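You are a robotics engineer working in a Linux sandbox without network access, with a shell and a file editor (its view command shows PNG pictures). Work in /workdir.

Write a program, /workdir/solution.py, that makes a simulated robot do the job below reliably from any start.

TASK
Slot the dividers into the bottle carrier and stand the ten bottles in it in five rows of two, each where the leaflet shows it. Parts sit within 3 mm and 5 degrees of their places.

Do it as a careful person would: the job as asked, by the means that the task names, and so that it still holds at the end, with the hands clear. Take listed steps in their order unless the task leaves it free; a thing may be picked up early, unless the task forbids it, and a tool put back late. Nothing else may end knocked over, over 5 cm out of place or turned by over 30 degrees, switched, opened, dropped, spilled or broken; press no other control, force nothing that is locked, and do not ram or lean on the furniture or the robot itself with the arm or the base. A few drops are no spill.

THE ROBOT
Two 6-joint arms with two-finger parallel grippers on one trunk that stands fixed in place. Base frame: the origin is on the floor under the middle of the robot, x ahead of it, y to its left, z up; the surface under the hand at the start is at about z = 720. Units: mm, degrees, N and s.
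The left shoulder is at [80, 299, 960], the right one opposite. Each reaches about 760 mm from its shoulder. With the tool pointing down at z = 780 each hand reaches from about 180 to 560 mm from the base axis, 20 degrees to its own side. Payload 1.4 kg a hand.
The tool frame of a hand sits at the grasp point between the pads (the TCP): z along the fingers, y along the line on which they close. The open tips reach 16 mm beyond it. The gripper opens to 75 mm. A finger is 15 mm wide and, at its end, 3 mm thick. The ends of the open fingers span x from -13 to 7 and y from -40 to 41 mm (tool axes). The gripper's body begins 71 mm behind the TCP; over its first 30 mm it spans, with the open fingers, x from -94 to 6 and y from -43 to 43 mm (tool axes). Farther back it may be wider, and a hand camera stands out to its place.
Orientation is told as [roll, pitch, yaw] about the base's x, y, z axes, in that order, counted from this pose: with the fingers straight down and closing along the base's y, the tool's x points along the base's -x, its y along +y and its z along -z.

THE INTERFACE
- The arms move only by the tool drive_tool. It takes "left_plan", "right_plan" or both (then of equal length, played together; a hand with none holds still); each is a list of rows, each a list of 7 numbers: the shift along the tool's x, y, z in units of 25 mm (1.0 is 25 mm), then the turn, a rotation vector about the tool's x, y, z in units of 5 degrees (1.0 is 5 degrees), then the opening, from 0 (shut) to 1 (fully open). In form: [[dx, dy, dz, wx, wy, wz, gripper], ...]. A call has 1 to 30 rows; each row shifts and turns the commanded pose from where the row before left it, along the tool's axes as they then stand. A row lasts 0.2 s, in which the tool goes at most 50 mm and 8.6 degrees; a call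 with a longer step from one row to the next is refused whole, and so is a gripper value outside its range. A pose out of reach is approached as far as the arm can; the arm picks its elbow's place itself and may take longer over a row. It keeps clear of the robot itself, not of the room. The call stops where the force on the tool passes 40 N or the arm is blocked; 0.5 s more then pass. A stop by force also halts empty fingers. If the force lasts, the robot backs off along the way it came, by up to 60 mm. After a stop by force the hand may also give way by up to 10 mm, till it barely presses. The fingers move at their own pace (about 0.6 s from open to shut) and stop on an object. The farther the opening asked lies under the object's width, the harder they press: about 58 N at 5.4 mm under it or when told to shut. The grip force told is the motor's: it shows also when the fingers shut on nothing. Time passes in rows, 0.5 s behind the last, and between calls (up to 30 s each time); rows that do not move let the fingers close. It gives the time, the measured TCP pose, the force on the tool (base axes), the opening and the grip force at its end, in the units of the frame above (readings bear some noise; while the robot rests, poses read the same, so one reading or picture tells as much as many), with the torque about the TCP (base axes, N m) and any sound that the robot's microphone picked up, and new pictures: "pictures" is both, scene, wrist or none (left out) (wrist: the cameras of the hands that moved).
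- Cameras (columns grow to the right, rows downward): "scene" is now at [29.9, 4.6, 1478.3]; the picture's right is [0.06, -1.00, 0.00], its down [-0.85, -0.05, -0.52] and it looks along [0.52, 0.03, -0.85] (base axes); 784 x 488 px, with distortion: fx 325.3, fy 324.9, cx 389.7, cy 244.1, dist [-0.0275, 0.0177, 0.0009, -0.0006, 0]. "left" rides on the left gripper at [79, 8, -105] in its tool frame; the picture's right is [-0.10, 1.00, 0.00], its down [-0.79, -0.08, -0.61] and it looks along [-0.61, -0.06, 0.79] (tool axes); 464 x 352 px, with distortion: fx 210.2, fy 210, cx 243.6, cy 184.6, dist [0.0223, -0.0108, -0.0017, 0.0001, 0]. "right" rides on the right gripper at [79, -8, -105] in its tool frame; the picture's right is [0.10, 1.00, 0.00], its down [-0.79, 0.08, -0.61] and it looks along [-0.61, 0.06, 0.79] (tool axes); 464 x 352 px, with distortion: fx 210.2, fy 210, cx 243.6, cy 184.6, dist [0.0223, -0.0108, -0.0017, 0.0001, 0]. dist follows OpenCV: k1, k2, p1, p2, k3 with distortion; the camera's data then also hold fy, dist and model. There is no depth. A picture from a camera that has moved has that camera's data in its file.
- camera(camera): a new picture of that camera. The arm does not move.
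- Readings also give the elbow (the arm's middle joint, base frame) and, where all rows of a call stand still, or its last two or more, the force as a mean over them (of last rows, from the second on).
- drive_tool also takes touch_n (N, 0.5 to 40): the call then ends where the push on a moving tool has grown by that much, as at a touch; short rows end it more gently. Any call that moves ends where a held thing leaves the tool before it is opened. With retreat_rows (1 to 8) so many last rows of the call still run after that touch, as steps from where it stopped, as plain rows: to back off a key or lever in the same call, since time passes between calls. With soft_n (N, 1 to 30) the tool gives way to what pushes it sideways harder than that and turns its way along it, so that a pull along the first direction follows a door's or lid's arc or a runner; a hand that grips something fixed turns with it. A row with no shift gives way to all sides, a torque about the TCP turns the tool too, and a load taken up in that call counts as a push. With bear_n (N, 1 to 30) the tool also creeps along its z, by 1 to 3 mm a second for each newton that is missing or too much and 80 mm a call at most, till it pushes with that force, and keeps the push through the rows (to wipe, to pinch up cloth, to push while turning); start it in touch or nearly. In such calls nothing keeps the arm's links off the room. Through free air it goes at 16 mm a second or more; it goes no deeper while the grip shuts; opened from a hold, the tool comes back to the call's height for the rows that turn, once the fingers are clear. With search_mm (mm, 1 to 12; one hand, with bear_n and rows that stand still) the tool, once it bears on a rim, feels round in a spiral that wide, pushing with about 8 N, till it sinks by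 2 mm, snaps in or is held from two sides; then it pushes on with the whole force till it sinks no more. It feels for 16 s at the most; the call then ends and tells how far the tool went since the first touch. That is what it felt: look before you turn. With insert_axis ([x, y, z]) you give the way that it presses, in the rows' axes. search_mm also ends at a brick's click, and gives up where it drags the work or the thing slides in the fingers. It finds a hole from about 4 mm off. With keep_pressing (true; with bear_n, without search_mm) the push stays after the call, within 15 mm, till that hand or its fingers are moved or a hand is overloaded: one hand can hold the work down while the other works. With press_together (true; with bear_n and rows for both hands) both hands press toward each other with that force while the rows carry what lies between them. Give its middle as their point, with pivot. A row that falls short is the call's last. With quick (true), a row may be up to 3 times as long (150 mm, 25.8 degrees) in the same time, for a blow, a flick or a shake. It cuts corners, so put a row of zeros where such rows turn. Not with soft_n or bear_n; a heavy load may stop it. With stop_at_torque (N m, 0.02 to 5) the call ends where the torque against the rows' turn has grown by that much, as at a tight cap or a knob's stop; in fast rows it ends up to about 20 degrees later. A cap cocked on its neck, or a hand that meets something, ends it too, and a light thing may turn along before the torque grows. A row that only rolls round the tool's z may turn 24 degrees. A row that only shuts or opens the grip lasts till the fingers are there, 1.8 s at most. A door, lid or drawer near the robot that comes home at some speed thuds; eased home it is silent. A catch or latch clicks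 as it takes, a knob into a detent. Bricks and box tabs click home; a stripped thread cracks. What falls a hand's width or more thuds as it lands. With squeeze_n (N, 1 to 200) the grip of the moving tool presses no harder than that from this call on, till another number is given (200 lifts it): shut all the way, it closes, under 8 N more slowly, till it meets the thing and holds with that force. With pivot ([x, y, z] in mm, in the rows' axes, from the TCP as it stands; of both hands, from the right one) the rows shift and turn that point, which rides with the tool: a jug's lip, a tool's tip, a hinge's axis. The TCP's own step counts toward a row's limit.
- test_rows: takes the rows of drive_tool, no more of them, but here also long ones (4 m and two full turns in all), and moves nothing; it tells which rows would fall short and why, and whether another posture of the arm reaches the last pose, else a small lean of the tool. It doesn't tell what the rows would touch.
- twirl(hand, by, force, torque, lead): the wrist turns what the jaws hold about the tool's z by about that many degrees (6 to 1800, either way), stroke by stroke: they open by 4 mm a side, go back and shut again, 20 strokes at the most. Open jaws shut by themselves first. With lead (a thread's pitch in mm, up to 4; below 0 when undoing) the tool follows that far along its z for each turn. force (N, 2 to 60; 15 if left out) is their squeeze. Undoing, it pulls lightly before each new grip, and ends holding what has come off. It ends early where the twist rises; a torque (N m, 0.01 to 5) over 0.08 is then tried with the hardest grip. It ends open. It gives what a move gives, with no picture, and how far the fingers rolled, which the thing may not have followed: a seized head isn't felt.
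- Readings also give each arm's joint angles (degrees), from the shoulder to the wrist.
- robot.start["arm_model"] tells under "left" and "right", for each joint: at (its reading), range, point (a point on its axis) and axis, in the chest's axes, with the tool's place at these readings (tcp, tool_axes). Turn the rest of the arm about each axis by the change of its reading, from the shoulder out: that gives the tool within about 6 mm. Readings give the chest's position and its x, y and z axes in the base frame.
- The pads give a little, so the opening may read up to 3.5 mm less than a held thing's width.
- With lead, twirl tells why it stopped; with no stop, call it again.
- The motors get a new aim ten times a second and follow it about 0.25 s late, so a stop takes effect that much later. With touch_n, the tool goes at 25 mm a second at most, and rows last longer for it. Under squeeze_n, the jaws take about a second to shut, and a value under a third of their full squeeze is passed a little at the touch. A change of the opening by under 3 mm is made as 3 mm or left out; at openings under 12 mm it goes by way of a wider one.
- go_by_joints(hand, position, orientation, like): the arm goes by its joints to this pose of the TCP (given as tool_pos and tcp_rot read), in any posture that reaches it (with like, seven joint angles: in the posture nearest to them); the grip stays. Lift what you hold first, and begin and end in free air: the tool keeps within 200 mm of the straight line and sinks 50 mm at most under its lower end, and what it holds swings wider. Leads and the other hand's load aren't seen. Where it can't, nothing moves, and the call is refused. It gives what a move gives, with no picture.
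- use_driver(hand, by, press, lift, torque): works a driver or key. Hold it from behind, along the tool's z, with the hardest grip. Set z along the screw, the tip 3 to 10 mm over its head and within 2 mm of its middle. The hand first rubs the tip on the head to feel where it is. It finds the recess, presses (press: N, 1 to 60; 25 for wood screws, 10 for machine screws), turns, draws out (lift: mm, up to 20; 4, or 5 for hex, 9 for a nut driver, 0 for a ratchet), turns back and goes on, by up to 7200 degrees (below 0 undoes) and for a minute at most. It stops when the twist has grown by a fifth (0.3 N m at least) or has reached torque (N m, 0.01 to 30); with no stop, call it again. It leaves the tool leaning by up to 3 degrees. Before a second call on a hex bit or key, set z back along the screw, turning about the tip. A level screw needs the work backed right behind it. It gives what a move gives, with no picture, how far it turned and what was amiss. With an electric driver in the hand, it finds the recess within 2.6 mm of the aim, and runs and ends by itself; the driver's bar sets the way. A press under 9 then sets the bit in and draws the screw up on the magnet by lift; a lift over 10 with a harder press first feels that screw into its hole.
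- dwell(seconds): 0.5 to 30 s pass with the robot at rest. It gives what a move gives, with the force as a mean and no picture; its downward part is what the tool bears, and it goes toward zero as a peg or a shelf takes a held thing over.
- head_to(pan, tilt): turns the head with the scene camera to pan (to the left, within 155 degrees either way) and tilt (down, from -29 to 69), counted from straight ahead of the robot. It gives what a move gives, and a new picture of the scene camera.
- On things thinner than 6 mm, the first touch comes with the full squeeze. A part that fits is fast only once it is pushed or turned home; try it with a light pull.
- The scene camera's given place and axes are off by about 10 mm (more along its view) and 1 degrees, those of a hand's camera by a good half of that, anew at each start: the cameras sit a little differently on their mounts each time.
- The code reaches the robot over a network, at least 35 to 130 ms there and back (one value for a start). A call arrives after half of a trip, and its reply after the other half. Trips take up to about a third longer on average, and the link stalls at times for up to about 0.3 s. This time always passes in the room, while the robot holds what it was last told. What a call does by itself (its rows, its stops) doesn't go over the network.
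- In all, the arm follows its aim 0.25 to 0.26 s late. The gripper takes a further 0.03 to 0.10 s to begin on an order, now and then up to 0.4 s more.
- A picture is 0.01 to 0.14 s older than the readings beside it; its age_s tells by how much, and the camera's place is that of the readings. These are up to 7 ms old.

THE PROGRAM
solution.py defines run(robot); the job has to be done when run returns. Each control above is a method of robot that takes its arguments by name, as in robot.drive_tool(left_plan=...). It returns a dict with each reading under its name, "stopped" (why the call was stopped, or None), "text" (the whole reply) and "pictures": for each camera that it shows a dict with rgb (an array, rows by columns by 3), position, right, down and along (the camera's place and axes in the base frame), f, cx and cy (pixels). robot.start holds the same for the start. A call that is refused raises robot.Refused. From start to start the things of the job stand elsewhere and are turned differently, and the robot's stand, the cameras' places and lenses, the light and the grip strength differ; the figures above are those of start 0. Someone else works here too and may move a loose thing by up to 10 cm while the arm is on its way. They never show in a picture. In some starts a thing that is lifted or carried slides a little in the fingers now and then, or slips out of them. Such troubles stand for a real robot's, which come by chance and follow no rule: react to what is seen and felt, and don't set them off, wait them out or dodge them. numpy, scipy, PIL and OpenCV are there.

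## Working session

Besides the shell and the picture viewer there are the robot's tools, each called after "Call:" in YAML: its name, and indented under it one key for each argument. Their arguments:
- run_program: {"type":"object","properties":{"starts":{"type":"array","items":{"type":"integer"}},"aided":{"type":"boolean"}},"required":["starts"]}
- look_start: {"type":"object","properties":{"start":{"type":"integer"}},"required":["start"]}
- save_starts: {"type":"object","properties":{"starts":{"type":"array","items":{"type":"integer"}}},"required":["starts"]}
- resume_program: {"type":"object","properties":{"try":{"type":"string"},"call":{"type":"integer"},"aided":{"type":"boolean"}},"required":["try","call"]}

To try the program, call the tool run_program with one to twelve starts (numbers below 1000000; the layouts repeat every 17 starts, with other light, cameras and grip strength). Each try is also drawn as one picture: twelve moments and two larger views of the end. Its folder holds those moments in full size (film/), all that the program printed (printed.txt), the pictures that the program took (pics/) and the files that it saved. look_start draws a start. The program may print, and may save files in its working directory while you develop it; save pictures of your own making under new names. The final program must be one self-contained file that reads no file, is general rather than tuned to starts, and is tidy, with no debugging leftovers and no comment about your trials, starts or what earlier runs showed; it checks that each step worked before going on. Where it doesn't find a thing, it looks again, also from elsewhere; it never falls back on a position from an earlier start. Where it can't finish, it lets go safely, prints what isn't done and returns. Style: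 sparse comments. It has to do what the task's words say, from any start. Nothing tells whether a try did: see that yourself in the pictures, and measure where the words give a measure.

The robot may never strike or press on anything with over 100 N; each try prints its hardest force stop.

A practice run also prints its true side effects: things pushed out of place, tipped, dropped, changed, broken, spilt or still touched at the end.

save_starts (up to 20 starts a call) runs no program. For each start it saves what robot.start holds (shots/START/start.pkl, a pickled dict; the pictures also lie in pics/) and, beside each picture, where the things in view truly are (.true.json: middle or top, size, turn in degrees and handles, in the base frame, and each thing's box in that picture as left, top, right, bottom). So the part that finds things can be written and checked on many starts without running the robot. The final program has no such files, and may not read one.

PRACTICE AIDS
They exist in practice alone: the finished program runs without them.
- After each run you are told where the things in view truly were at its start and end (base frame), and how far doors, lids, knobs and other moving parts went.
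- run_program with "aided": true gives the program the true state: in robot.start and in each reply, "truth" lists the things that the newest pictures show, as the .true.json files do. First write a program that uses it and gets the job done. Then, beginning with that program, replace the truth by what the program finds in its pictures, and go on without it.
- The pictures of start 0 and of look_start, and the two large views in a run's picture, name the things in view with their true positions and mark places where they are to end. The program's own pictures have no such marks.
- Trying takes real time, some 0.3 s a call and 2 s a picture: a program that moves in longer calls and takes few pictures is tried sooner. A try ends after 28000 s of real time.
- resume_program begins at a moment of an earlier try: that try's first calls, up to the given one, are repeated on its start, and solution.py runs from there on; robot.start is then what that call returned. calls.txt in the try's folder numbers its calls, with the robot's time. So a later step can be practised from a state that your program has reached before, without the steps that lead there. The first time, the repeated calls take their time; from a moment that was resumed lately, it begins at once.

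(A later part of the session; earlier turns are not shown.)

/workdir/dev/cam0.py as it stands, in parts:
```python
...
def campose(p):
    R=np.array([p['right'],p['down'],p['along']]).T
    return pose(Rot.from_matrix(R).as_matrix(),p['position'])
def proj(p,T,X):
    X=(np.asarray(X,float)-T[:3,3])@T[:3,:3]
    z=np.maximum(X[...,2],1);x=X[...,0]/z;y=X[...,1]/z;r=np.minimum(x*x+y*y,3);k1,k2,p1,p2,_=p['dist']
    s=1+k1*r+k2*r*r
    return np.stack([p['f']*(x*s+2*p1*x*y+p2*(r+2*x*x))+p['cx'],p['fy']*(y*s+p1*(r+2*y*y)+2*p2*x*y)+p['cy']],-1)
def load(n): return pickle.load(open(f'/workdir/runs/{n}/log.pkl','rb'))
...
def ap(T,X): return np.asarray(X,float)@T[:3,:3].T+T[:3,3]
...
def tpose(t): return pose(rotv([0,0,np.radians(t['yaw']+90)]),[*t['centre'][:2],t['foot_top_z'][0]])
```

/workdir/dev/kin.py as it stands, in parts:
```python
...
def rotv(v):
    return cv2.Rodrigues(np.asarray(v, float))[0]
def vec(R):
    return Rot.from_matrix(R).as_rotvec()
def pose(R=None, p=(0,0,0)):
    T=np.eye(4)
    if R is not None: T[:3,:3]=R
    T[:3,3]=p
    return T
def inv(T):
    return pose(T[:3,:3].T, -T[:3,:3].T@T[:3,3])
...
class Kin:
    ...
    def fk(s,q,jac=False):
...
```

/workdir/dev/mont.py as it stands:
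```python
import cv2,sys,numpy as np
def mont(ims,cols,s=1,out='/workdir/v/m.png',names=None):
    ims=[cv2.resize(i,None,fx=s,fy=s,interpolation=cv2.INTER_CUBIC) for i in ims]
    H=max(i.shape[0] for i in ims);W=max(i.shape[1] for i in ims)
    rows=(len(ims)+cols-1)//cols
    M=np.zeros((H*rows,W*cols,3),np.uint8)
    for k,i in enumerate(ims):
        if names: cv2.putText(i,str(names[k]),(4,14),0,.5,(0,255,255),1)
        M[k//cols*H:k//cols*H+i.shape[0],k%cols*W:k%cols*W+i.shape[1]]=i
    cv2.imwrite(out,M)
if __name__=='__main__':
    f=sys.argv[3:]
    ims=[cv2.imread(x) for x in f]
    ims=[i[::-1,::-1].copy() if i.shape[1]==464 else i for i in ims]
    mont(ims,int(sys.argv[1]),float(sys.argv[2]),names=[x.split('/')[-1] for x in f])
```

View /workdir/v/m.png

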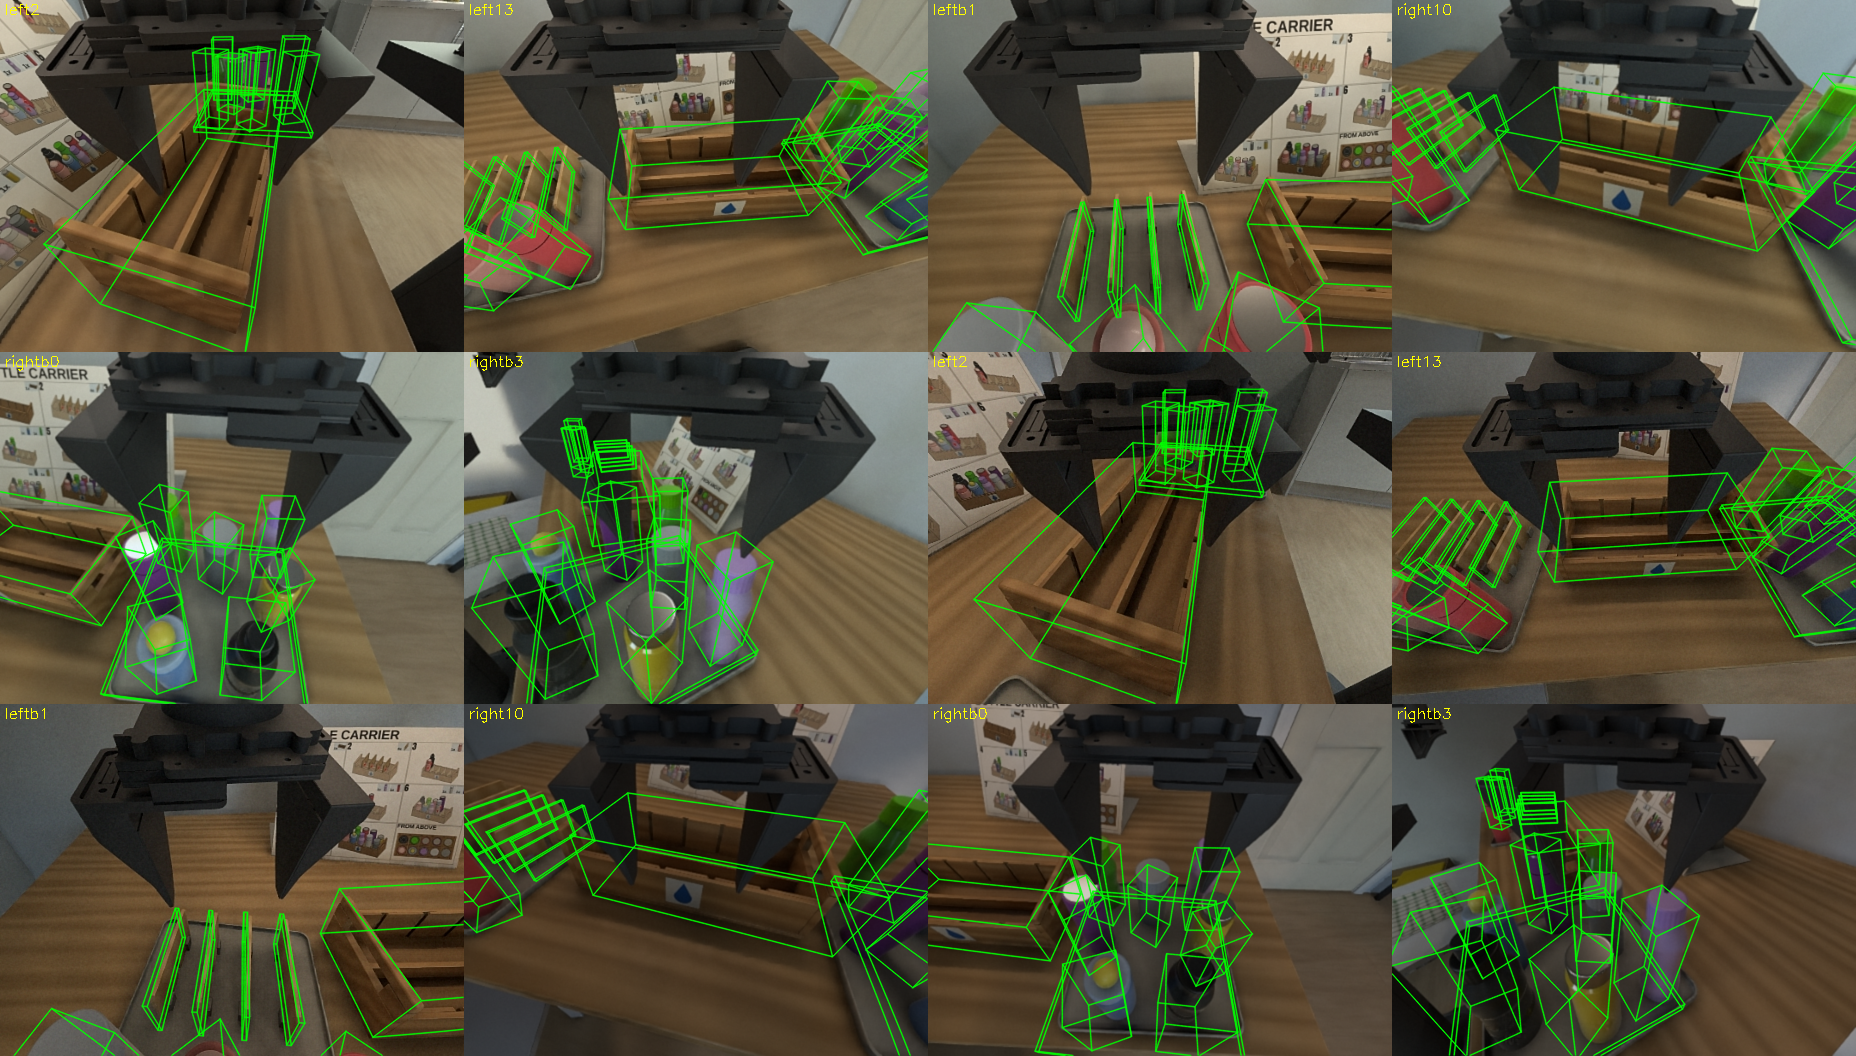

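```bash
cd /workdir/dev; python3 - <<'E'
from cam0 import *
L=load('004_start13')
def g(i,c,x,y,w=200,h=150):
    im=L[i]['pictures'][c]['rgb'][::-1,::-1,::-1][y:y+h,x:x+w].astype(float)
    return np.clip((im/190)**.8*255,0,255).astype(np.uint8)
ims=[g(3,'left',50,190),g(4,'left',0,200),g(5,'left',80,200),g(6,'left',0,200),g(7,'left',0,120),g(8,'left',10,130)]
mont(ims,2,4.5)
E
```

```text
(no output)
```

View /workdir/v/m.png

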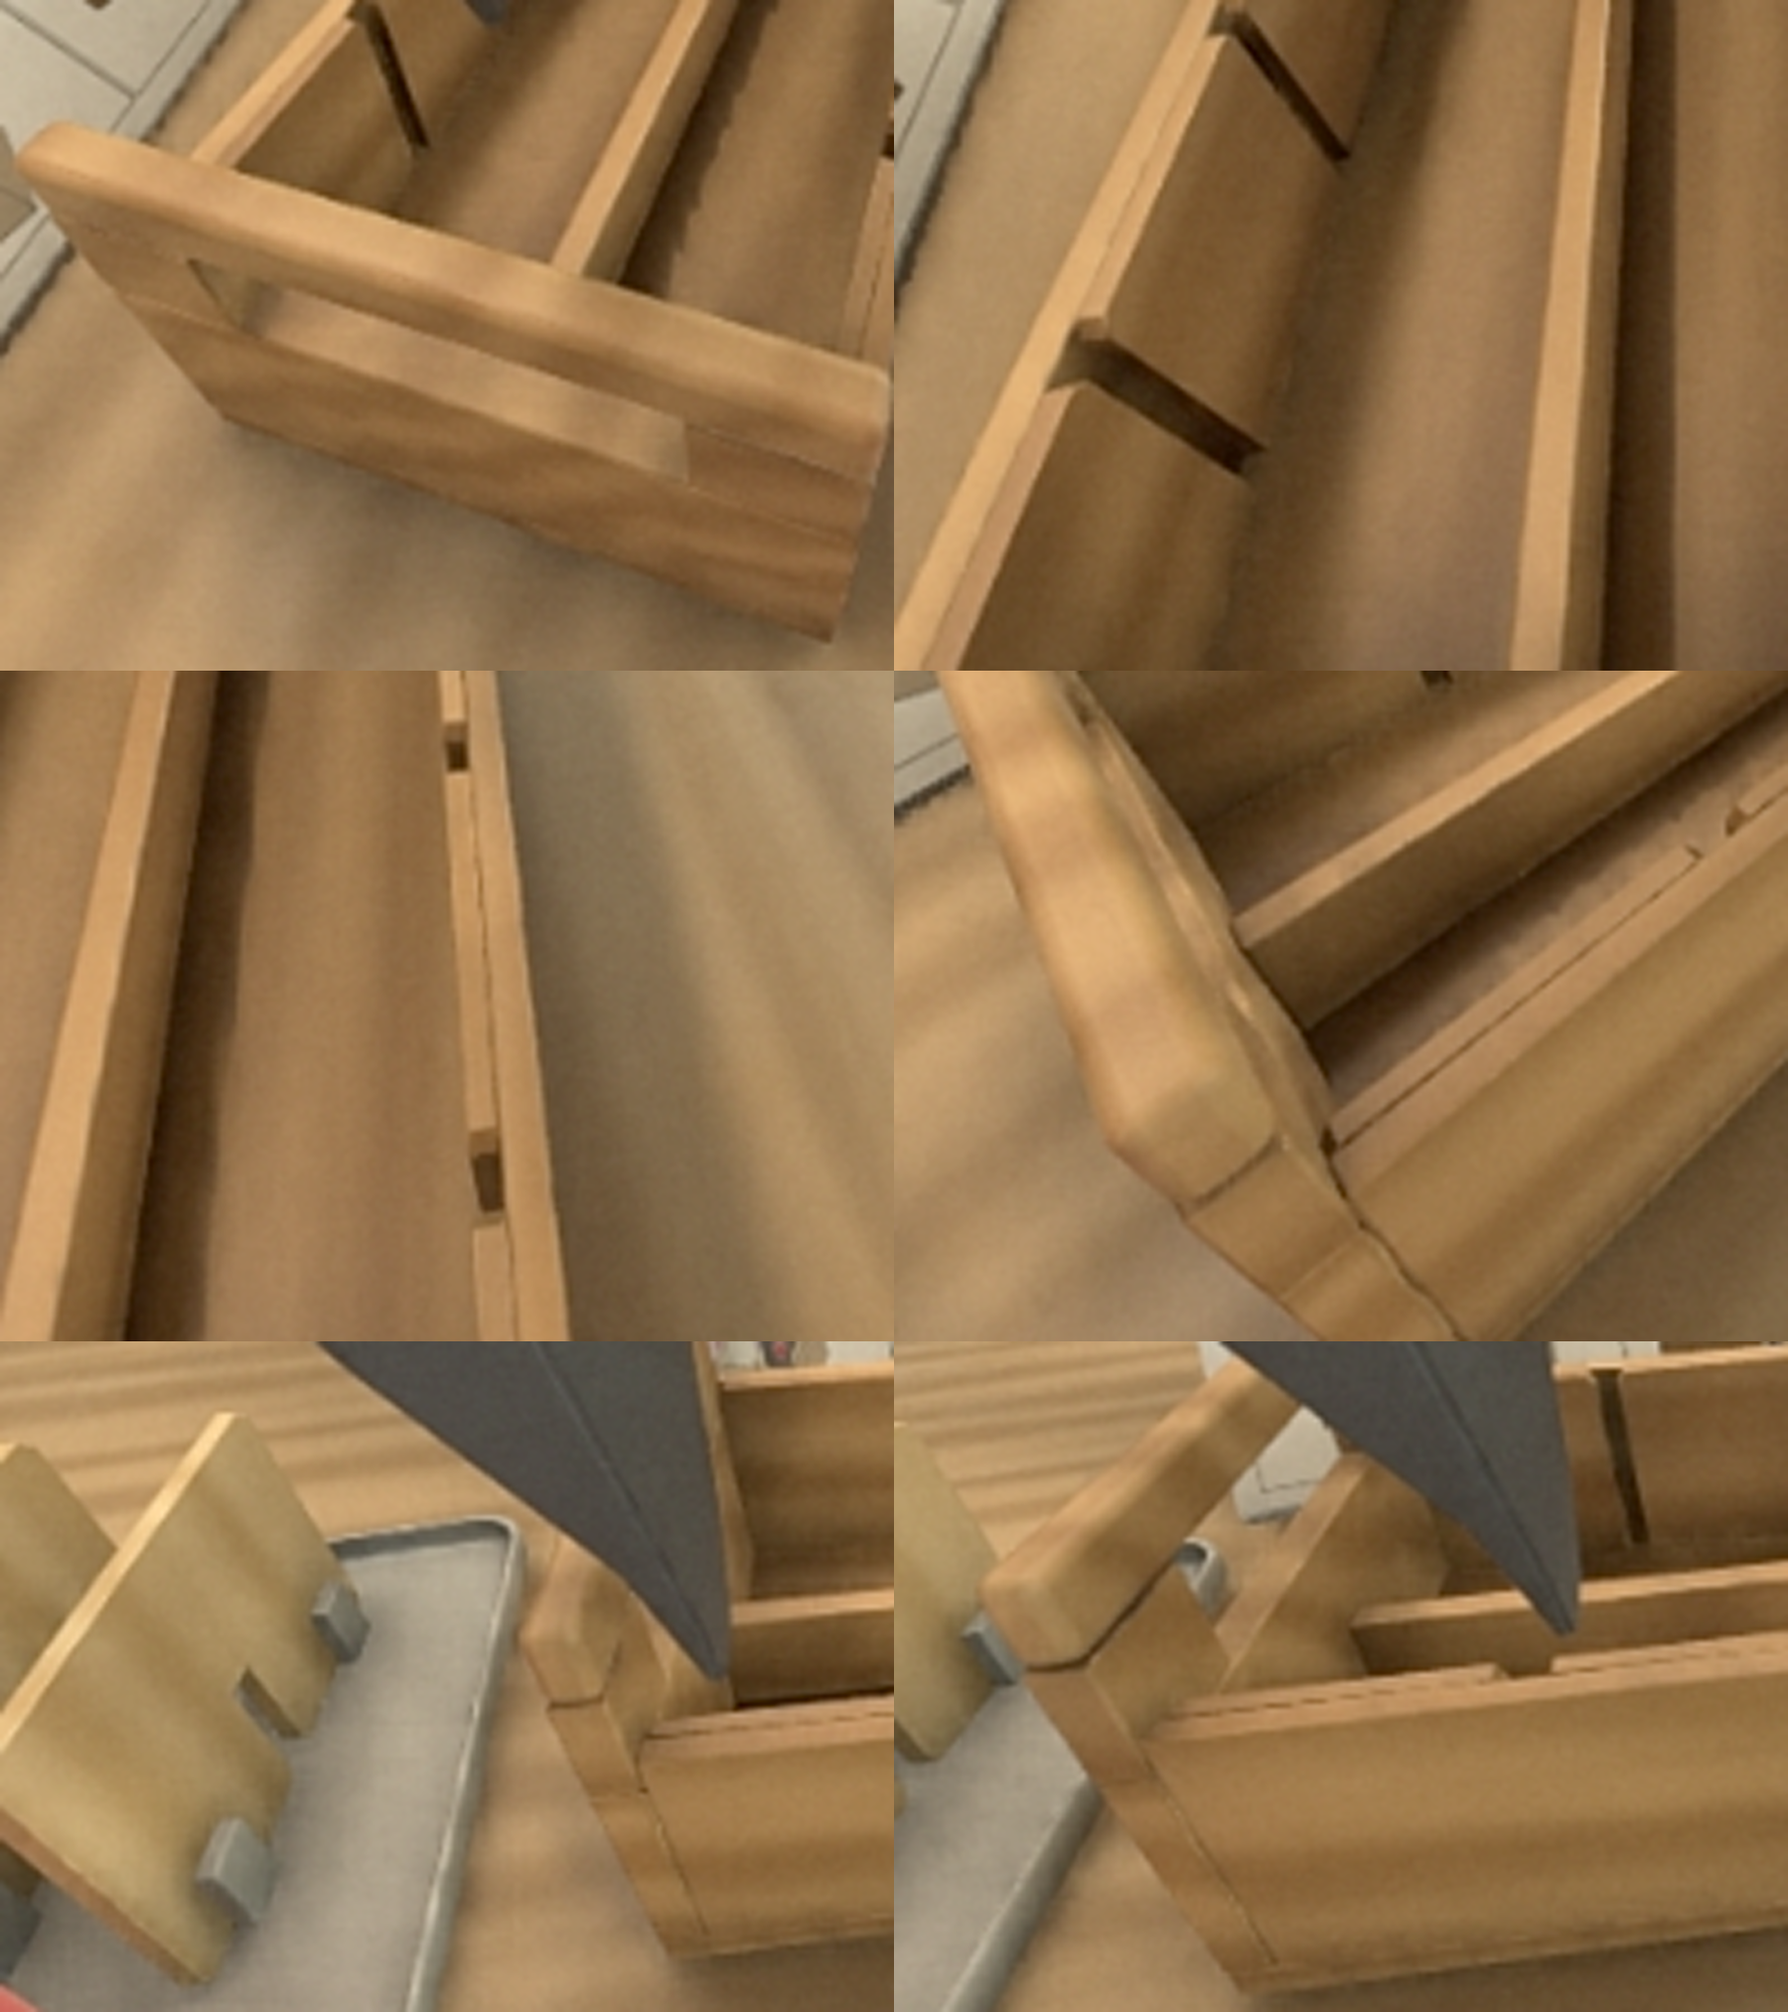

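```bash
cd /workdir/dev; cat > off.py <<'E'
from cam0 import *
G0=dict(W=70,L=160,Li=150,H=102,wall=68,Wi=61,Wg=65,floor=8,rib=35,ribw=2.5,g1=30.5,g2=91.5,gw=3.5,s0=62,s1=86,sw=42,lw=22,l0=20,l1=60,rr=1.0,
  dl=63.5,dh=72,dt=2.5,nw=4,nh=30)
def carrier(g):
    globals().update({'_'+k:v for k,v in g.items()})
    E=[];B=[]
    def add(nm,a,b,br=(0,0,0),n=None): E.append((nm,np.array(a,float),np.array(b,float),np.array(br,float),n))
    for s in(-1,1):
        add('wo',(s*_W,-_Li+3,_wall),(s*_W,_Li-3,_wall),(-s,0,0))
        ys=[-_Li-3,-_g2,-_g1,_g1,_g2,_Li+3]
        for a,b in zip(ys,ys[1:]): add('wi',(s*_Wi,a+8,_wall),(s*_Wi,b-8,_wall),(s,0,0))
        add('rib',(s*_ribw,-_Li+3,_rib),(s*_ribw,_Li-3,_rib),(-s,0,0))
        add('foot',(s*_W,-_L+3,0),(s*_W,_L-3,0))
        add('foot',(-_W+3,s*_L,0),(_W-3,s*_L,0))
        add('ho',(-_W+5,s*(_L-_rr),_H-_rr),(_W-5,s*(_L-_rr),_H-_rr),n=((0,s,0),(0,0,1)))
        add('hi',(-_W+5,s*(_Li+_rr),_H-_rr),(_W-5,s*(_Li+_rr),_H-_rr),n=((0,-s,0),(0,0,1)))
        for y,o in((_L,1),(_Li,-1)):
            add('s0',(-_sw+3,s*y,_s0),(_sw-3,s*y,_s0))
            add('s1',(-_sw+3,s*(y-o*_rr),_s1+_rr),(_sw-3,s*(y-o*_rr),_s1+_rr),n=((0,s*o,0),(0,0,-1)))
            for t in(-1,1): add('sw',(t*_sw,s*y,_s0+3),(t*_sw,s*y,_s1-3))
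        for t in(-1,1):
            add('corner',(t*_W,s*_L,3),(t*_W,s*_L,_s1-2),n=((t,0,0),(0,s,0)))
            add('post',(t*_W,s*_Li,_wall+2),(t*_W,s*_Li,_s1),n=((t,0,0),(0,-s,0)))
            for y in ys[1:-1]: add('groove',(s*_Wi,y+t*_gw,_floor+6),(s*_Wi,y+t*_gw,_wall-8),(0,t,0))
            B.append(((t*_sw,s*_Li,0),(t*_W,s*_L,_s1)))
        add('label',(-_W,s*_lw,_l0+2),(-_W,s*_lw,_l1-2),(0,-s,0))
        B+=[((s*_Wi,-_L,0),(s*_W,_L,_wall)),((-_W,s*_Li,0),(_W,s*_L,_s0)),((-_W,s*(_Li+_rr),_s1+_rr),(_W,s*(_L-_rr),_H-_rr))]
    add('label',(-_W,-_lw+2,_l0),(-_W,_lw-2,_l0),(0,0,1));add('label',(-_W,-_lw+2,_l1),(-_W,_lw-2,_l1),(0,0,-1))
    B+=[((-_W,-_L,0),(_W,_L,_floor)),((-_ribw,-_L,0),(_ribw,_L,_rib))]
    return E,B
def divider(g):
    globals().update({'_'+k:v for k,v in g.items()})
    E=[]
    def add(nm,a,b,br=(0,0,0),n=None): E.append((nm,np.array(a,float),np.array(b,float),np.array(br,float),n))
    for s in(-1,1):
        add('dtop',(-_dl+6,s*_dt,_dh),(_dl-6,s*_dt,_dh),(0,-s,0))
        for t in(-1,1):
            add('dend',(t*_dl,s*_dt,8),(t*_dl,s*_dt,_dh-6),n=((t,0,0),(0,s,0)))
            add('dbot',(t*10,s*_dt,0),(t*26,s*_dt,0))
            add('notch',(t*_nw,s*_dt,6),(t*_nw,s*_dt,_nh-3),n=((-t,0,0),(0,s,0)))
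        add('ntop',(-1,s*_dt,_nh),(1,s*_dt,_nh))
    return E,[((-_dl,-_dt,0),(_dl,_dt,_dh))]
def hidden(eye,X,B):
    B=np.array(B,float);lo=B.min(1)+.15;hi=B.max(1)-.15
    d=(eye-X)[:,None];d=np.where(np.abs(d)<1e-9,1e-9,d)
    a=(lo-X[:,None])/d;b=(hi-X[:,None])/d
    t0=np.minimum(a,b).max(2);t1=np.maximum(a,b).min(2)
    return ((t0<t1)&(t1>0)&(t0<1)).any(1)
def grads(rgb):
    f=cv2.GaussianBlur(rgb.astype(np.float32),(0,0),.6)
    f=60*np.log(f+25)
    f=f@np.array([[.33,.9,.45],[.34,-.9,.45],[.33,0,-.9]],np.float32)
    return cv2.Scharr(f,-1,1,0)/32,cv2.Scharr(f,-1,0,1)/32
def cands(gr,uv,n,pol,R,K=5):
    s=np.arange(-R-.5,R+.51,.5);t=np.stack([-n[:,1],n[:,0]],1)
    gx=0;gy=0
    for o in(-2,-1,0,1,2):
        m=(uv[:,None]+s[None,:,None]*n[:,None]+o*t[:,None]).astype(np.float32)
        gx=gx+cv2.remap(gr[0],m,None,cv2.INTER_CUBIC)/5;gy=gy+cv2.remap(gr[1],m,None,cv2.INTER_CUBIC)/5
    gn=gx*n[:,None,:1]+gy*n[:,None,1:];gt=gx*t[:,None,:1]+gy*t[:,None,1:]
    m=np.linalg.norm(gn,axis=2);mt=np.linalg.norm(gt,axis=2)
    a,b,c=m[:,:-2],m[:,1:-1],m[:,2:]
    ok=(b>a)&(b>=c)&(gn[:,1:-1,0]*pol[:,None]>=0)
    e=np.maximum(b-1.5*mt[:,1:-1],0)
    st=np.where(ok,e*e/(e*e+2.0**2),0)
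    pos=s[1:-1]+.25*(a-c)/np.minimum(a-2*b+c,-1e-6)
    i=np.argsort(-st,1)[:,:K]
    st=np.take_along_axis(st,i,1)
    return np.where(st>0,np.take_along_axis(pos,i,1),0),st
def soft(r,d,st,sig,out=.15):
    w=st*np.exp(-.5*((d-r[...,None])/sig)**2);W=w.sum(-1)
    return (w*d).sum(-1)/(W+1e-9),W/(W+out),np.log1p(W/out)
def search(A,d,st,M=200,wt=.3):
    A=A.astype(np.float32);d=d.astype(np.float32);st=st.astype(np.float32)
    x=np.random.default_rng(0).normal(size=(M,A.shape[1])).astype(np.float32);x[0]=0
    for sig in(4,3,3,2,2,1.5,1.5,1,1,.8,.8):
        m,w,ll=soft(x@A.T,d,st,sig)
        sc=ll.sum(1)*wt-.5*(x*x).sum(1);k=np.argsort(-sc)[:max(8,int(len(x)*(.6 if sig<4 else 1)))]
        w=w[k]*wt/sig**2;m=m[k]
        H=(A.T[None]*w[:,None])@A+np.eye(A.shape[1],dtype=np.float32)
        x=np.linalg.solve(H,((w*m)@A)[...,None])[...,0]
    return x[0]
def samples(p,T,objs,g,mask=None,fix=None):
    X=[];Tn=[];Br=[];nm=[];oi=[];cnt=[];k=0
    for o,(fn,O) in enumerate(objs):
        E,B=fn(g);eye=ap(inv(O),T[:3,3])
        for name,a,b,br,n in E:
            if fix is None:
                c=int(np.clip(np.linalg.norm(np.cross(b-a,(a+b)/2-eye))/np.linalg.norm((a+b)/2-eye)**2*p['f']/4,1,80))
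                if n is not None and np.dot(n[0],eye-a)*np.dot(n[1],eye-a)>0: c=0
            else: c=fix[0][k]
            k+=1;cnt.append(c)
            X.append(ap(O,a+(b-a)*((np.arange(c)+.5)/max(c,1))[:,None]));Tn+=[O[:3,:3]@(b-a)/np.linalg.norm(b-a)]*c;Br+=[O[:3,:3]@br]*c;nm+=[name]*c;oi+=[o]*c
    X=np.vstack(X)
    if fix is not None: return X[fix[1]]
    uv=proj(p,T,X);Xc=ap(inv(T),X);h,w=p['rgb'].shape[:2]
    ok=(Xc[:,2]>30)&(uv[:,0]>3)&(uv[:,0]<w-4)&(uv[:,1]>3)&(uv[:,1]<h-4)
    for fn,O in objs: ok&=~hidden(ap(inv(O),T[:3,3]),ap(inv(O),X),fn(g)[1])
    if mask is not None: ok[ok]=~mask[uv[ok,1].round().astype(int),uv[ok,0].round().astype(int)]
    X=X[ok];uv=uv[ok];t=proj(p,T,X+np.array(Tn)[ok]*.1)-uv;t/=np.linalg.norm(t,axis=1)[:,None];n=np.stack([t[:,1],-t[:,0]],1)
    pol=np.sign(((proj(p,T,X+np.array(Br)[ok]*.1)-uv)*n).sum(1))
    D=np.stack([((proj(p,T,X+e*.01)-uv)*n).sum(1)*100 for e in np.eye(3)],1)
    return dict(X=X,uv=uv,n=n,pol=pol,D=D,nm=np.array(nm)[ok],oi=np.array(oi)[ok],fix=(cnt,ok))
def jac(S,c): return np.hstack([S['D'],np.cross(S['X']-c,S['D'])])
def nudge(T,d): return pose(rotv(d[3:])@T[:3,:3],T[:3,3]+d[:3])
def gripmask(L,h):
    a=np.array([r['pictures'][h]['rgb'] for r in L if h in r['pictures'] and r[h+'_gripper_width']>70]).astype(float)
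    s=np.log((a[...,0]+8)/(a[...,2]+8));s=cv2.blur(np.percentile(np.abs(s),85,axis=0),(3,3))
    m=(s<.25);m[:130]=0;m[300:,100:400]=1
    return cv2.dilate(cv2.morphologyEx(m.astype(np.uint8),cv2.MORPH_OPEN,np.ones((3,3))),np.ones((9,9)))>0
def objects(L):
    o=[]
    for t in L[0]['truth']:
        s=t['size']
        if 'carrier' in t['name']: o.append((carrier,tpose(t)))
        elif t['name']=='divider': o.append((divider,tpose(t)))
        elif 'tray' not in t['name']: o.append((lambda g,s=s:([],[((-26,-26,0),(26,26,s[2]))]),tpose(t)))
    return o
def draw(p,S,w=None,s=2,flip=True):
    im=cv2.resize(p['rgb'][:,:,::-1],None,fx=s,fy=s,interpolation=cv2.INTER_CUBIC)
    for i,u in enumerate(S['uv']): cv2.circle(im,tuple(np.int32(((u+.5)*s-.5)*16).tolist()),14,(0,255,0) if w is None or w[i]>.5 else (0,0,255),-1,cv2.LINE_AA,4)
    return im[::-1,::-1].copy() if flip else im
E
cat > ba.py <<'E'
from off import *
import re
g=dict(G0);V=[];OB={}
for run in('004_start13','004_start14','004_start6'):
    L=load(run);OB[run]=objects(L);M={h:gripmask(L,h) for h in('left','right')}
    for i,r in enumerate(L):
        if re.match(r'(left|right)\d|leftb[1237]',r.get('tag','')):
            for h,p in r['pictures'].items():
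                if h!='scene': V.append(dict(run=run,i=i,h=h,p=p,T=campose(p),T0=campose(p),gr=grads(p['rgb']),mask=M[h],tag=r['tag']))
sd=np.array([9,9,9,.03,.03,.03])
free=[k for k in g if k not in('W','L','H','Wg','floor','dh')]
for it in range(14):
    sig=[2,2,1.5,1.5,1.2,1,1,.8,.8,.6,.6,.6,.6,.6][it]
    n=len(free)+6*len(V)+3*5*3;H=np.zeros((n,n));b=np.zeros(n);res={}
    for j,v in enumerate(V):
        ob=OB[v['run']]
        if it in(0,3,6,9):
            v['T']=v['T0']
            for R,k in((22,1),(10,.5)):
                S=samples(v['p'],v['T'],ob,g,v['mask']);d,st=cands(v['gr'],S['uv'],S['n'],S['pol'],R)
                v['T']=nudge(v['T'],search(-jac(S,v['T'][:3,3])*sd*k,d,st,60)*sd*k)
        S=samples(v['p'],v['T'],ob,g,v['mask']);d,st=cands(v['gr'],S['uv'],S['n'],S['pol'],6,3)
        m,w,_=soft(np.zeros(len(d)),d,st,sig);v['S']=S;v['w']=w
        J=np.zeros((len(m),n))
        for a,k in enumerate(free): J[:,a]=((samples(v['p'],v['T'],ob[:5],{**g,k:g[k]+1},fix=S['fix'])-S['X'])*S['D']).sum(1)
        o=len(free)+6*j;J[:,o:o+6]=-jac(S,v['T'][:3,3]);H[o:o+6,o:o+6]+=np.diag(1/sd**2)
        for k in range(1,5):
            o=len(free)+6*len(V)+15*list(OB).index(v['run'])+3*k
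            J[:,o:o+3]=jac(S,ob[k][1][:3,3])[:,[0,1,5]]*(S['oi']==k)[:,None]
        H+=J.T@(J*w[:,None]);b+=J.T@(w*m)
        for k in set(S['nm']): res.setdefault(k,[]).append(np.c_[m,w][S['nm']==k])
    x=np.linalg.solve(H+np.eye(n)*.1,b)
    for a,k in enumerate(free): g[k]+=x[a]
    for j,v in enumerate(V): v['T']=nudge(v['T'],x[len(free)+6*j:][:6])
    for a,run in enumerate(OB):
        for k in range(1,5):
            d=x[len(free)+6*len(V)+15*a+3*k:];OB[run][k]=(divider,nudge(OB[run][k][1],np.array([d[0],d[1],0,0,0,d[2]])))
    if it%3==1: print(it,np.mean([v['w'].mean() for v in V]).round(3),' '.join(f'{k}={g[k]:.2f}' for k in free))
for k,v in res.items():
    v=np.vstack(v);print(k,len(v),'inl %.2f rms %.2f'%(v[:,1].mean(),np.sqrt((v[:,0]**2*v[:,1]).sum()/v[:,1].sum())),end=' | ')
print(np.array([v['w'].mean() for v in V]))
pickle.dump((g,[{k:v[k] for k in('run','i','h','T','tag')}|{'q':v['w'].mean()} for v in V]),open('ba.pkl','wb'))
mont([draw(v['p'],v['S'],v['w']) for v in [V[k] for k in(1,5,9,14,20,45)]],2,1)
E
time python3 ba.py
```

```text
1 0.77 Li=150.11 wall=68.17 Wi=59.85 rib=36.94 ribw=3.86 g1=30.51 g2=91.74 gw=2.88 s0=60.33 s1=84.49 sw=42.71 lw=23.49 l0=14.04 l1=61.13 rr=1.12 dl=62.44 dt=2.79 nw=3.60 nh=30.48
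4 0.741 Li=150.09 wall=67.80 Wi=59.77 rib=37.01 ribw=3.77 g1=30.53 g2=91.65 gw=2.89 s0=59.93 s1=83.93 sw=42.86 lw=23.47 l0=13.51 l1=60.93 rr=1.16 dl=62.48 dt=2.76 nw=5.13 nh=30.95
7 0.721 Li=150.03 wall=67.61 Wi=59.78 rib=36.94 ribw=3.77 g1=30.51 g2=91.65 gw=2.90 s0=59.83 s1=83.57 sw=42.96 lw=23.47 l0=13.45 l1=60.79 rr=1.23 dl=62.57 dt=2.75 nw=5.27 nh=31.07
10 0.698 Li=150.02 wall=67.53 Wi=59.77 rib=36.88 ribw=3.77 g1=30.51 g2=91.64 gw=2.91 s0=59.75 s1=83.42 sw=43.01 lw=23.47 l0=13.42 l1=60.73 rr=1.27 dl=62.59 dt=2.74 nw=5.29 nh=31.04
13 0.699 Li=150.04 wall=67.51 Wi=59.77 rib=36.87 ribw=3.78 g1=30.52 g2=91.62 gw=2.91 s0=59.71 s1=83.34 sw=43.00 lw=23.47 l0=13.41 l1=60.71 rr=1.30 dl=62.58 dt=2.74 nw=5.30 nh=31.03
wo 5784 inl 0.61 rms 0.32 | wi 3955 inl 0.79 rms 0.30 | s0 1770 inl 0.63 rms 0.39 | ho 1081 inl 0.56 rms 0.49 | foot 3775 inl 0.75 rms 0.32 | hi 527 inl 0.64 rms 0.41 | post 105 inl 0.56 rms 0.59 | rib 5309 inl 0.78 rms 0.28 | sw 506 inl 0.54 rms 0.52 | corner 1042 inl 0.64 rms 0.41 | s1 1067 inl 0.59 rms 0.48 | label 1696 inl 0.74 rms 0.34 | groove 2687 inl 0.68 rms 0.35 | dtop 2521 inl 0.79 rms 0.34 | dend 769 inl 0.62 rms 0.39 | ntop 67 inl 0.66 rms 0.43 | dbot 156 inl 0.74 rms 0.47 | notch 101 inl 0.64 rms 0.40 | [0.72 0.74 0.72 0.77 0.66 0.75 0.77 0.68 0.63 0.66 0.77 0.75 0.74 0.8  0.77 0.68 0.68 0.73 0.67 0.64 0.72 0.76 0.74 0.78 0.8  0.8  0.61 0.78 0.78 0.78 0.76 0.7  0.71
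 0.72 0.7  0.66 0.74 0.77 0.66 0.59 0.67 0.74 0.74 0.75 0.79 0.78 0.65 0.66 0.39 0.4  0.52 0.69 0.48 0.71 0.47 0.49 0.37 0.74 0.72 0.73 0.71 0.73 0.77 0.77 0.75 0.65
 0.74 0.78 0.76 0.77 0.77 0.75 0.7  0.7  0.66 0.69 0.67 0.77 0.78 0.72 0.42 0.73 0.77 0.74]
real	1m37.312s
user	3m4.182s
sys	0m0.712s
```

View /workdir/v/m.png

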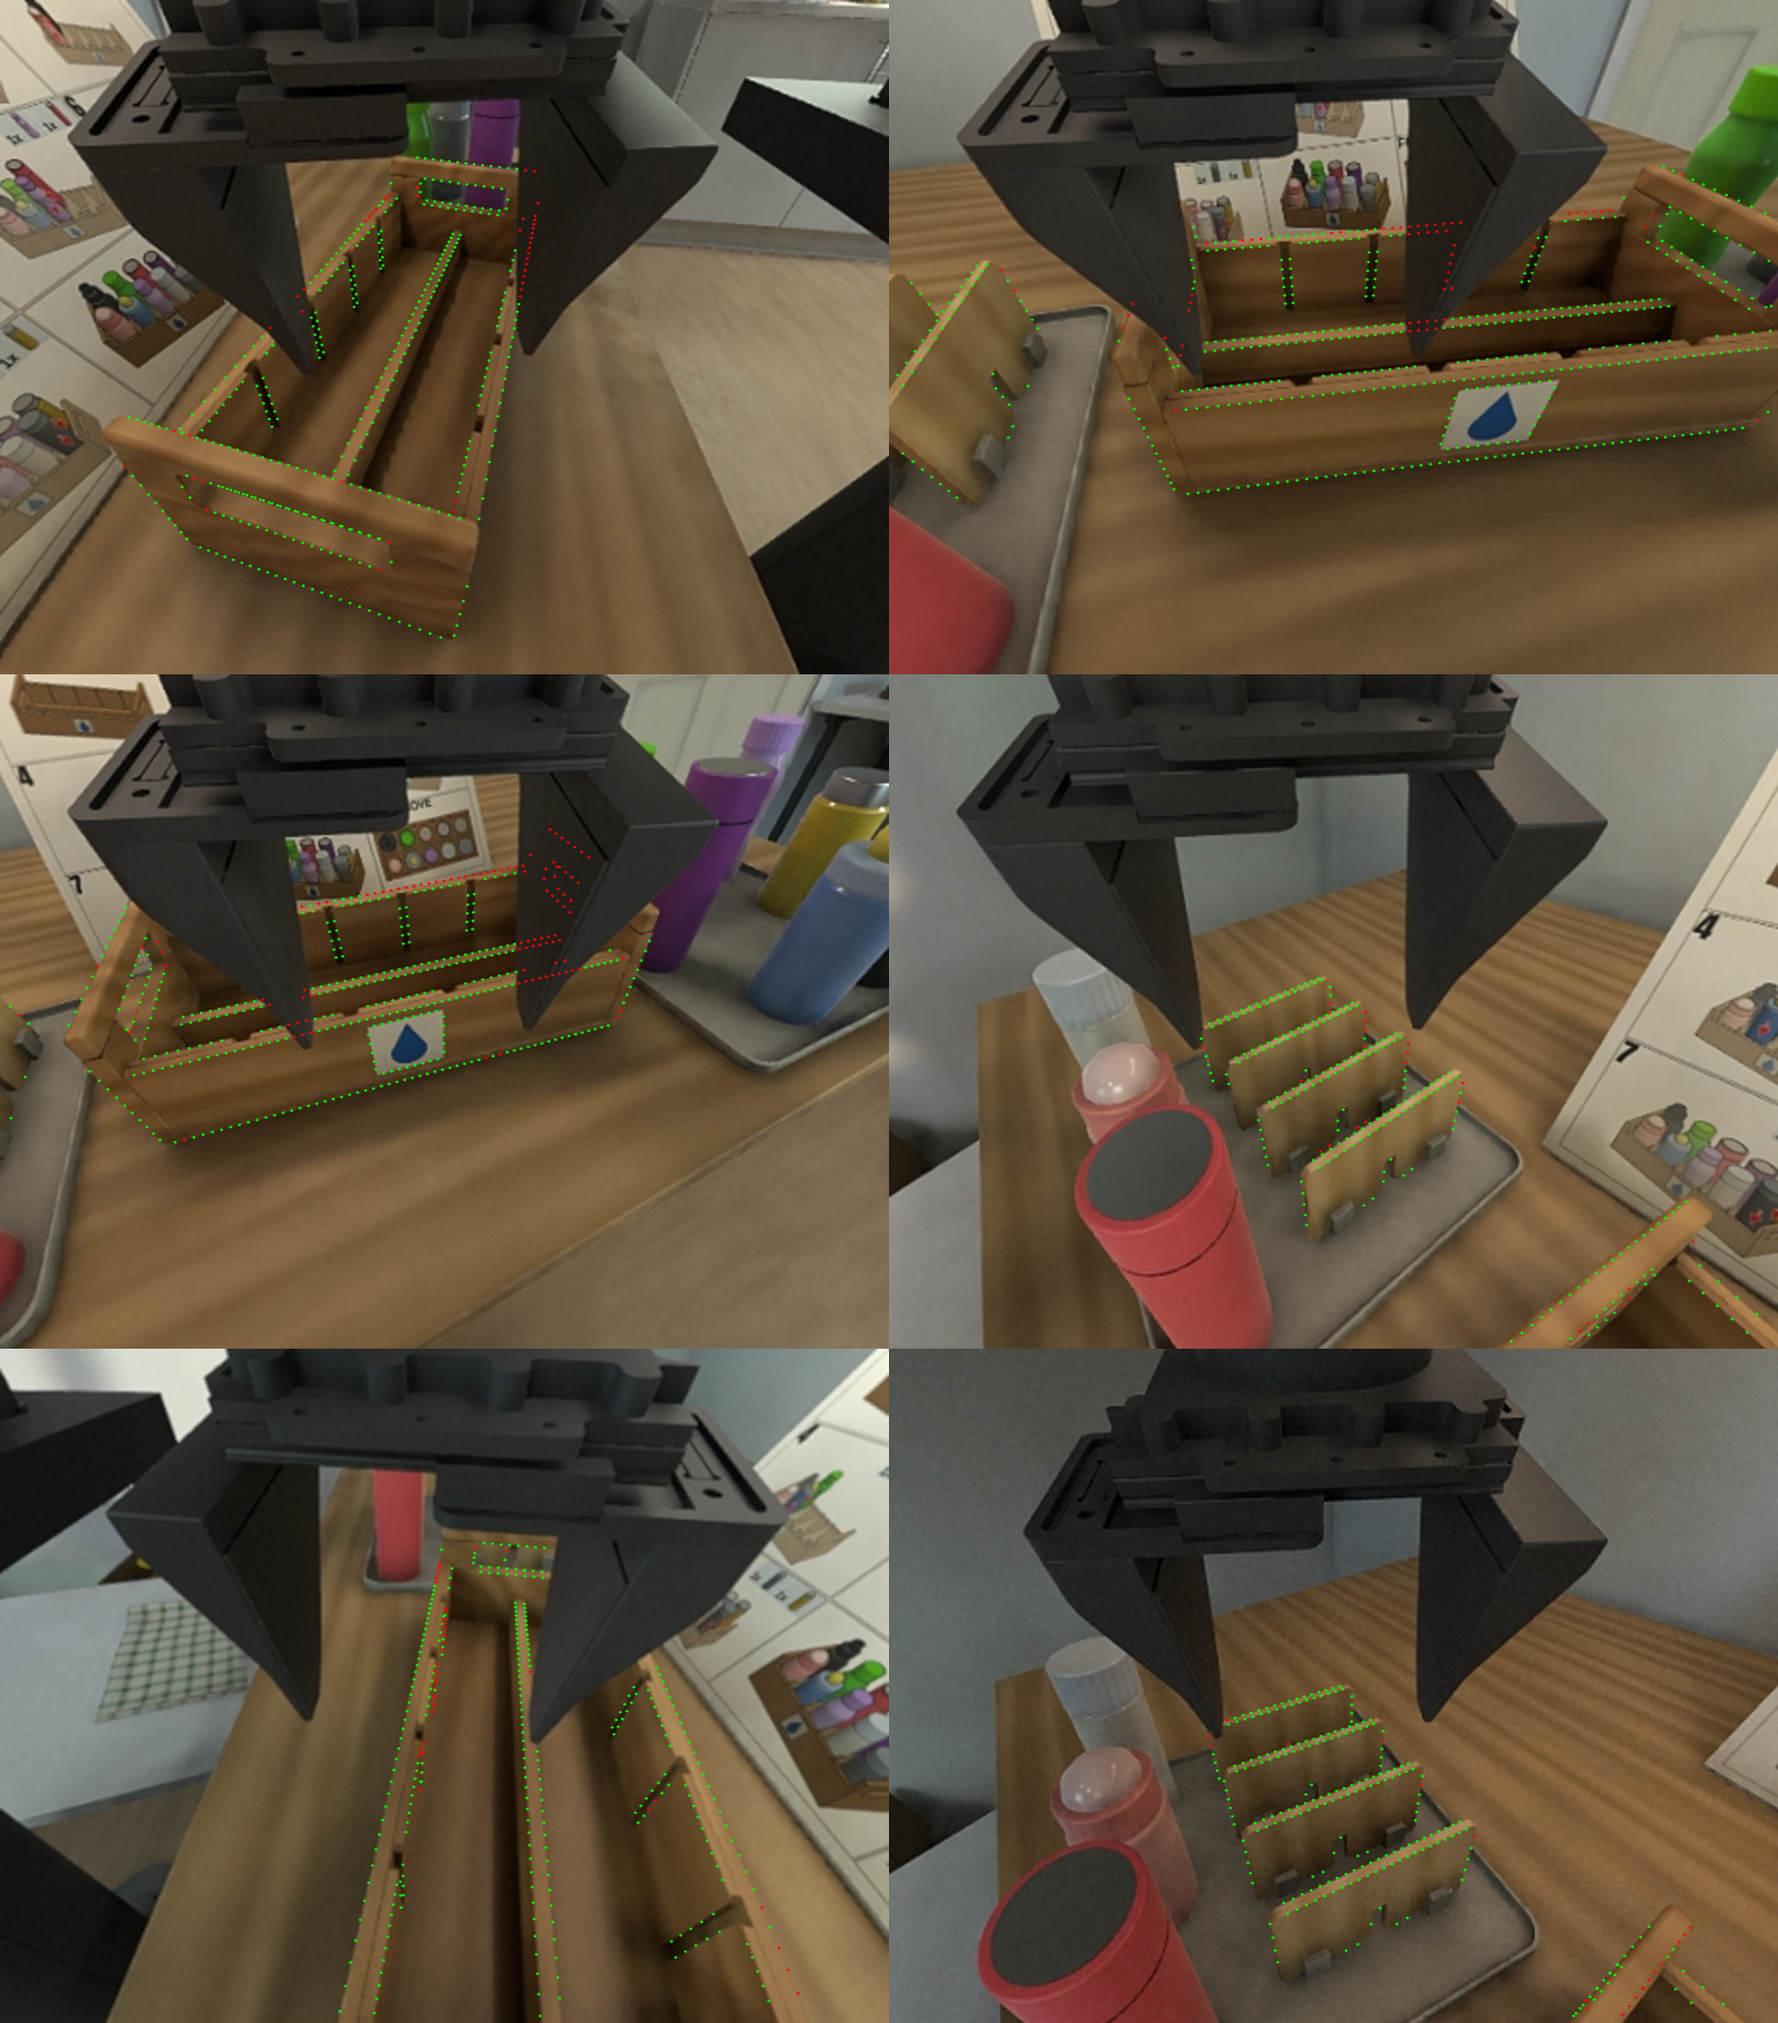

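```bash
cd /workdir/dev; cat > kerr.py <<'E'
from off import *
from scipy.optimize import least_squares
g,V=pickle.load(open('ba.pkl','rb'))
for run in('004_start13','004_start14','004_start6'):
    L=load(run)
    for h in('left','right'):
        K=Kin(L[0]['arm_model'][h],np.array([0,0,960.]))
        vs=[v for v in V if v['run']==run and v['h']==h and v['q']>.6]
        D=[]
        for v in vs:
            r=L[v['i']];q=np.array(r[h+'_joint angles'])[K.idx];T,J,pt=K.fk(q,True)
            C=campose(r['pictures'][h])
            ms=[(1,1.4,(pt[1]+pt[2])/2),(2,1.0,(pt[2]+pt[3])/2),(3,.45,pt[4]),(4,.4,pt[5]),(5,.7,ap(T,[-43,0,-100]))]
            tau=np.array([sum(J[3:,j]@np.cross(c-pt[j],[0,0,-9.8e-3*m]) for k,m,c in ms if k>=j) for j in range(6)])
            tf=J.T@np.r_[np.array(r[h+'_mean force'])/1000,r[h+'_moment']]
            D.append((q,inv(T)@C,v['T'],tau,tf))
        def f(x,mode):
            o=[]
            B=pose(rotv([0,0,x[12]/57.3]),[x[13],x[14],0]);O=pose(None,[550,0,0]);B=O@B@inv(O)
            for q,X,T,tau,tf in D:
                dq=x[:6].copy()
                if mode>=1: dq+=x[15:21]*tau
                if mode>=2: dq+=x[21:27]*np.tanh(tau/.05)
                if mode>=3: dq+=x[27:33]*tf/[1,1,1,.3,.1,.1]
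                P=B@K.fk(q+dq)@nudge(X,np.r_[x[6:9],np.radians(x[9:12])])
                o.append(np.r_[T[:3,3]-P[:3,3],3*np.degrees(vec(T[:3,:3]@P[:3,:3].T))])
            return np.r_[np.ravel(o),.5*x/np.r_[[1.5]*6,[7]*3,[.7]*3,.3,.3,.3,[.5]*18]]
        for mode in range(4):
            s=least_squares(f,np.zeros(33),args=(mode,),loss='soft_l1');x=s.x
            print(run,h,len(vs),mode,'rms',np.sqrt((s.fun[:-33].reshape(-1,6)**2).mean(0))/[1,1,1,3,3,3])
            if mode in(0,3): print('      off',x[:6],'he',x[6:12],*(['\n      comp',x[15:21],'play',x[21:27],'fr',x[27:]] if mode else []))
E
python3 kerr.py
```

```text
004_start13 left 17 0 rms [0.9  2.96 1.19 0.23 0.26 0.26]
      off [-0.26  0.82 -0.8   2.22  0.68  0.56] he [ 0.8  -0.7  -0.73  0.28  0.35 -0.1 ]
004_start13 left 17 1 rms [1.14 2.83 1.   0.24 0.25 0.25]
004_start13 left 17 2 rms [1.09 2.81 0.97 0.24 0.26 0.25]
004_start13 left 17 3 rms [0.93 2.55 0.79 0.26 0.23 0.18]
      off [-0.22  0.85 -0.31  2.2   0.68  0.68] he [ 0.6  -0.59  1.92  0.29  0.08 -0.12] 
      comp [ 0.   -0.03 -0.12  0.77  0.17  0.  ] play [-0.    0.09 -0.03  0.21  0.16  0.  ] fr [ 0.62 -0.03 -0.12  0.02  0.1   0.09]
004_start13 right 14 0 rms [0.78 1.39 1.03 0.1  0.31 0.19]
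      off [-0.33  0.72 -0.5   0.73  0.1   0.2 ] he [-6.03  1.97 -2.17  0.38  0.17  0.06]
004_start13 right 14 1 rms [0.82 1.11 0.96 0.11 0.28 0.19]
004_start13 right 14 2 rms [0.8  1.1  0.96 0.11 0.27 0.18]
004_start13 right 14 3 rms [0.7  1.06 0.87 0.1  0.27 0.18]
      off [-0.3   0.05 -0.47  0.52  0.05  0.48] he [-6.21  1.86 -0.2   0.46 -0.04  0.12] 
      comp [ 0.    0.06 -0.05  0.94 -0.62 -0.  ] play [-0.    0.01 -0.05  0.25  0.22 -0.  ] fr [ 0.48 -0.01 -0.08  0.02  0.02 -0.01]
004_start14 left 16 0 rms [0.68 2.47 1.2  0.22 0.24 0.24]
      off [-0.49  0.91 -0.68  1.16 -0.    1.38] he [  1.18   4.52 -11.3    0.08  -0.48  -0.4 ]
004_start14 left 16 1 rms [0.83 2.37 1.12 0.2  0.18 0.24]
004_start14 left 16 2 rms [0.81 2.36 1.12 0.21 0.19 0.24]
004_start14 left 16 3 rms [0.75 2.28 1.07 0.21 0.18 0.19]
      off [-0.51  0.44  0.34  1.06 -0.    1.44] he [ 1.28  4.59 -9.26  0.08 -0.57 -0.41] 
      comp [-0.    0.03 -0.24  0.89  0.41  0.  ] play [-0.    0.05  0.04  0.12  0.02  0.01] fr [ 0.81  0.01 -0.04  0.    0.14  0.04]
004_start14 right 6 0 rms [0.58 1.7  1.23 0.18 0.26 0.16]
      off [-1.6   4.13 -3.99  4.01  0.1   1.32] he [ 11.5   -0.59 -18.33  -0.23  -0.6    0.26]
004_start14 right 6 1 rms [0.62 1.67 0.88 0.17 0.22 0.16]
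004_start14 right 6 2 rms [0.62 1.65 0.87 0.17 0.18 0.15]
004_start14 right 6 3 rms [0.5  0.48 0.65 0.18 0.13 0.11]
      off [-1.82  4.24 -0.92  3.37  0.15  0.98] he [ 11.11  -1.08 -19.5   -0.36  -0.67   0.22] 
      comp [ 0.   -0.02 -0.54  0.66 -0.02 -0.  ] play [-0.    0.28 -0.1   0.27  0.11 -0.01] fr [ 1.12 -0.82  0.36 -0.05  0.12  0.11]
004_start6 left 12 0 rms [0.87 2.93 1.15 0.21 0.29 0.31]
      off [ 1.52  0.11  0.24  0.88  3.54 -2.02] he [2.56 0.1  4.07 0.15 0.15 0.37]
004_start6 left 12 1 rms [0.9  2.83 1.05 0.2  0.24 0.3 ]
004_start6 left 12 2 rms [0.78 2.87 0.92 0.22 0.27 0.26]
004_start6 left 12 3 rms [0.87 2.01 0.78 0.23 0.25 0.25]
      off [ 1.54 -0.16  0.28  0.78  3.53 -1.98] he [ 1.87 -0.07  6.15  0.08 -0.44  0.36] 
      comp [0.   0.01 0.02 0.9  0.46 0.  ] play [ 0.   -0.02  0.03  0.09  0.51  0.03] fr [ 1.12  0.07 -0.17  0.04 -0.09  0.02]
004_start6 right 10 0 rms [0.92 1.69 1.22 0.16 0.36 0.23]
      off [-0.73  3.07 -4.25  4.28 -0.48 -1.97] he [ 3.78  3.01 -3.18 -0.26  0.18 -0.47]
004_start6 right 10 1 rms [0.93 1.51 1.03 0.17 0.33 0.23]
004_start6 right 10 2 rms [0.92 1.5  1.02 0.16 0.33 0.22]
004_start6 right 10 3 rms [0.88 1.32 0.83 0.17 0.33 0.19]
      off [-0.7   3.15 -3.47  3.62 -0.6  -1.83] he [ 3.68  2.78 -1.67 -0.08  0.01 -0.44] 
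      comp [-0.   -0.03 -0.14  0.97  0.06 -0.  ] play [ 0.    0.25 -0.26  0.53  0.08 -0.  ] fr [ 0.41  0.07 -0.19  0.04  0.12  0.04]
```

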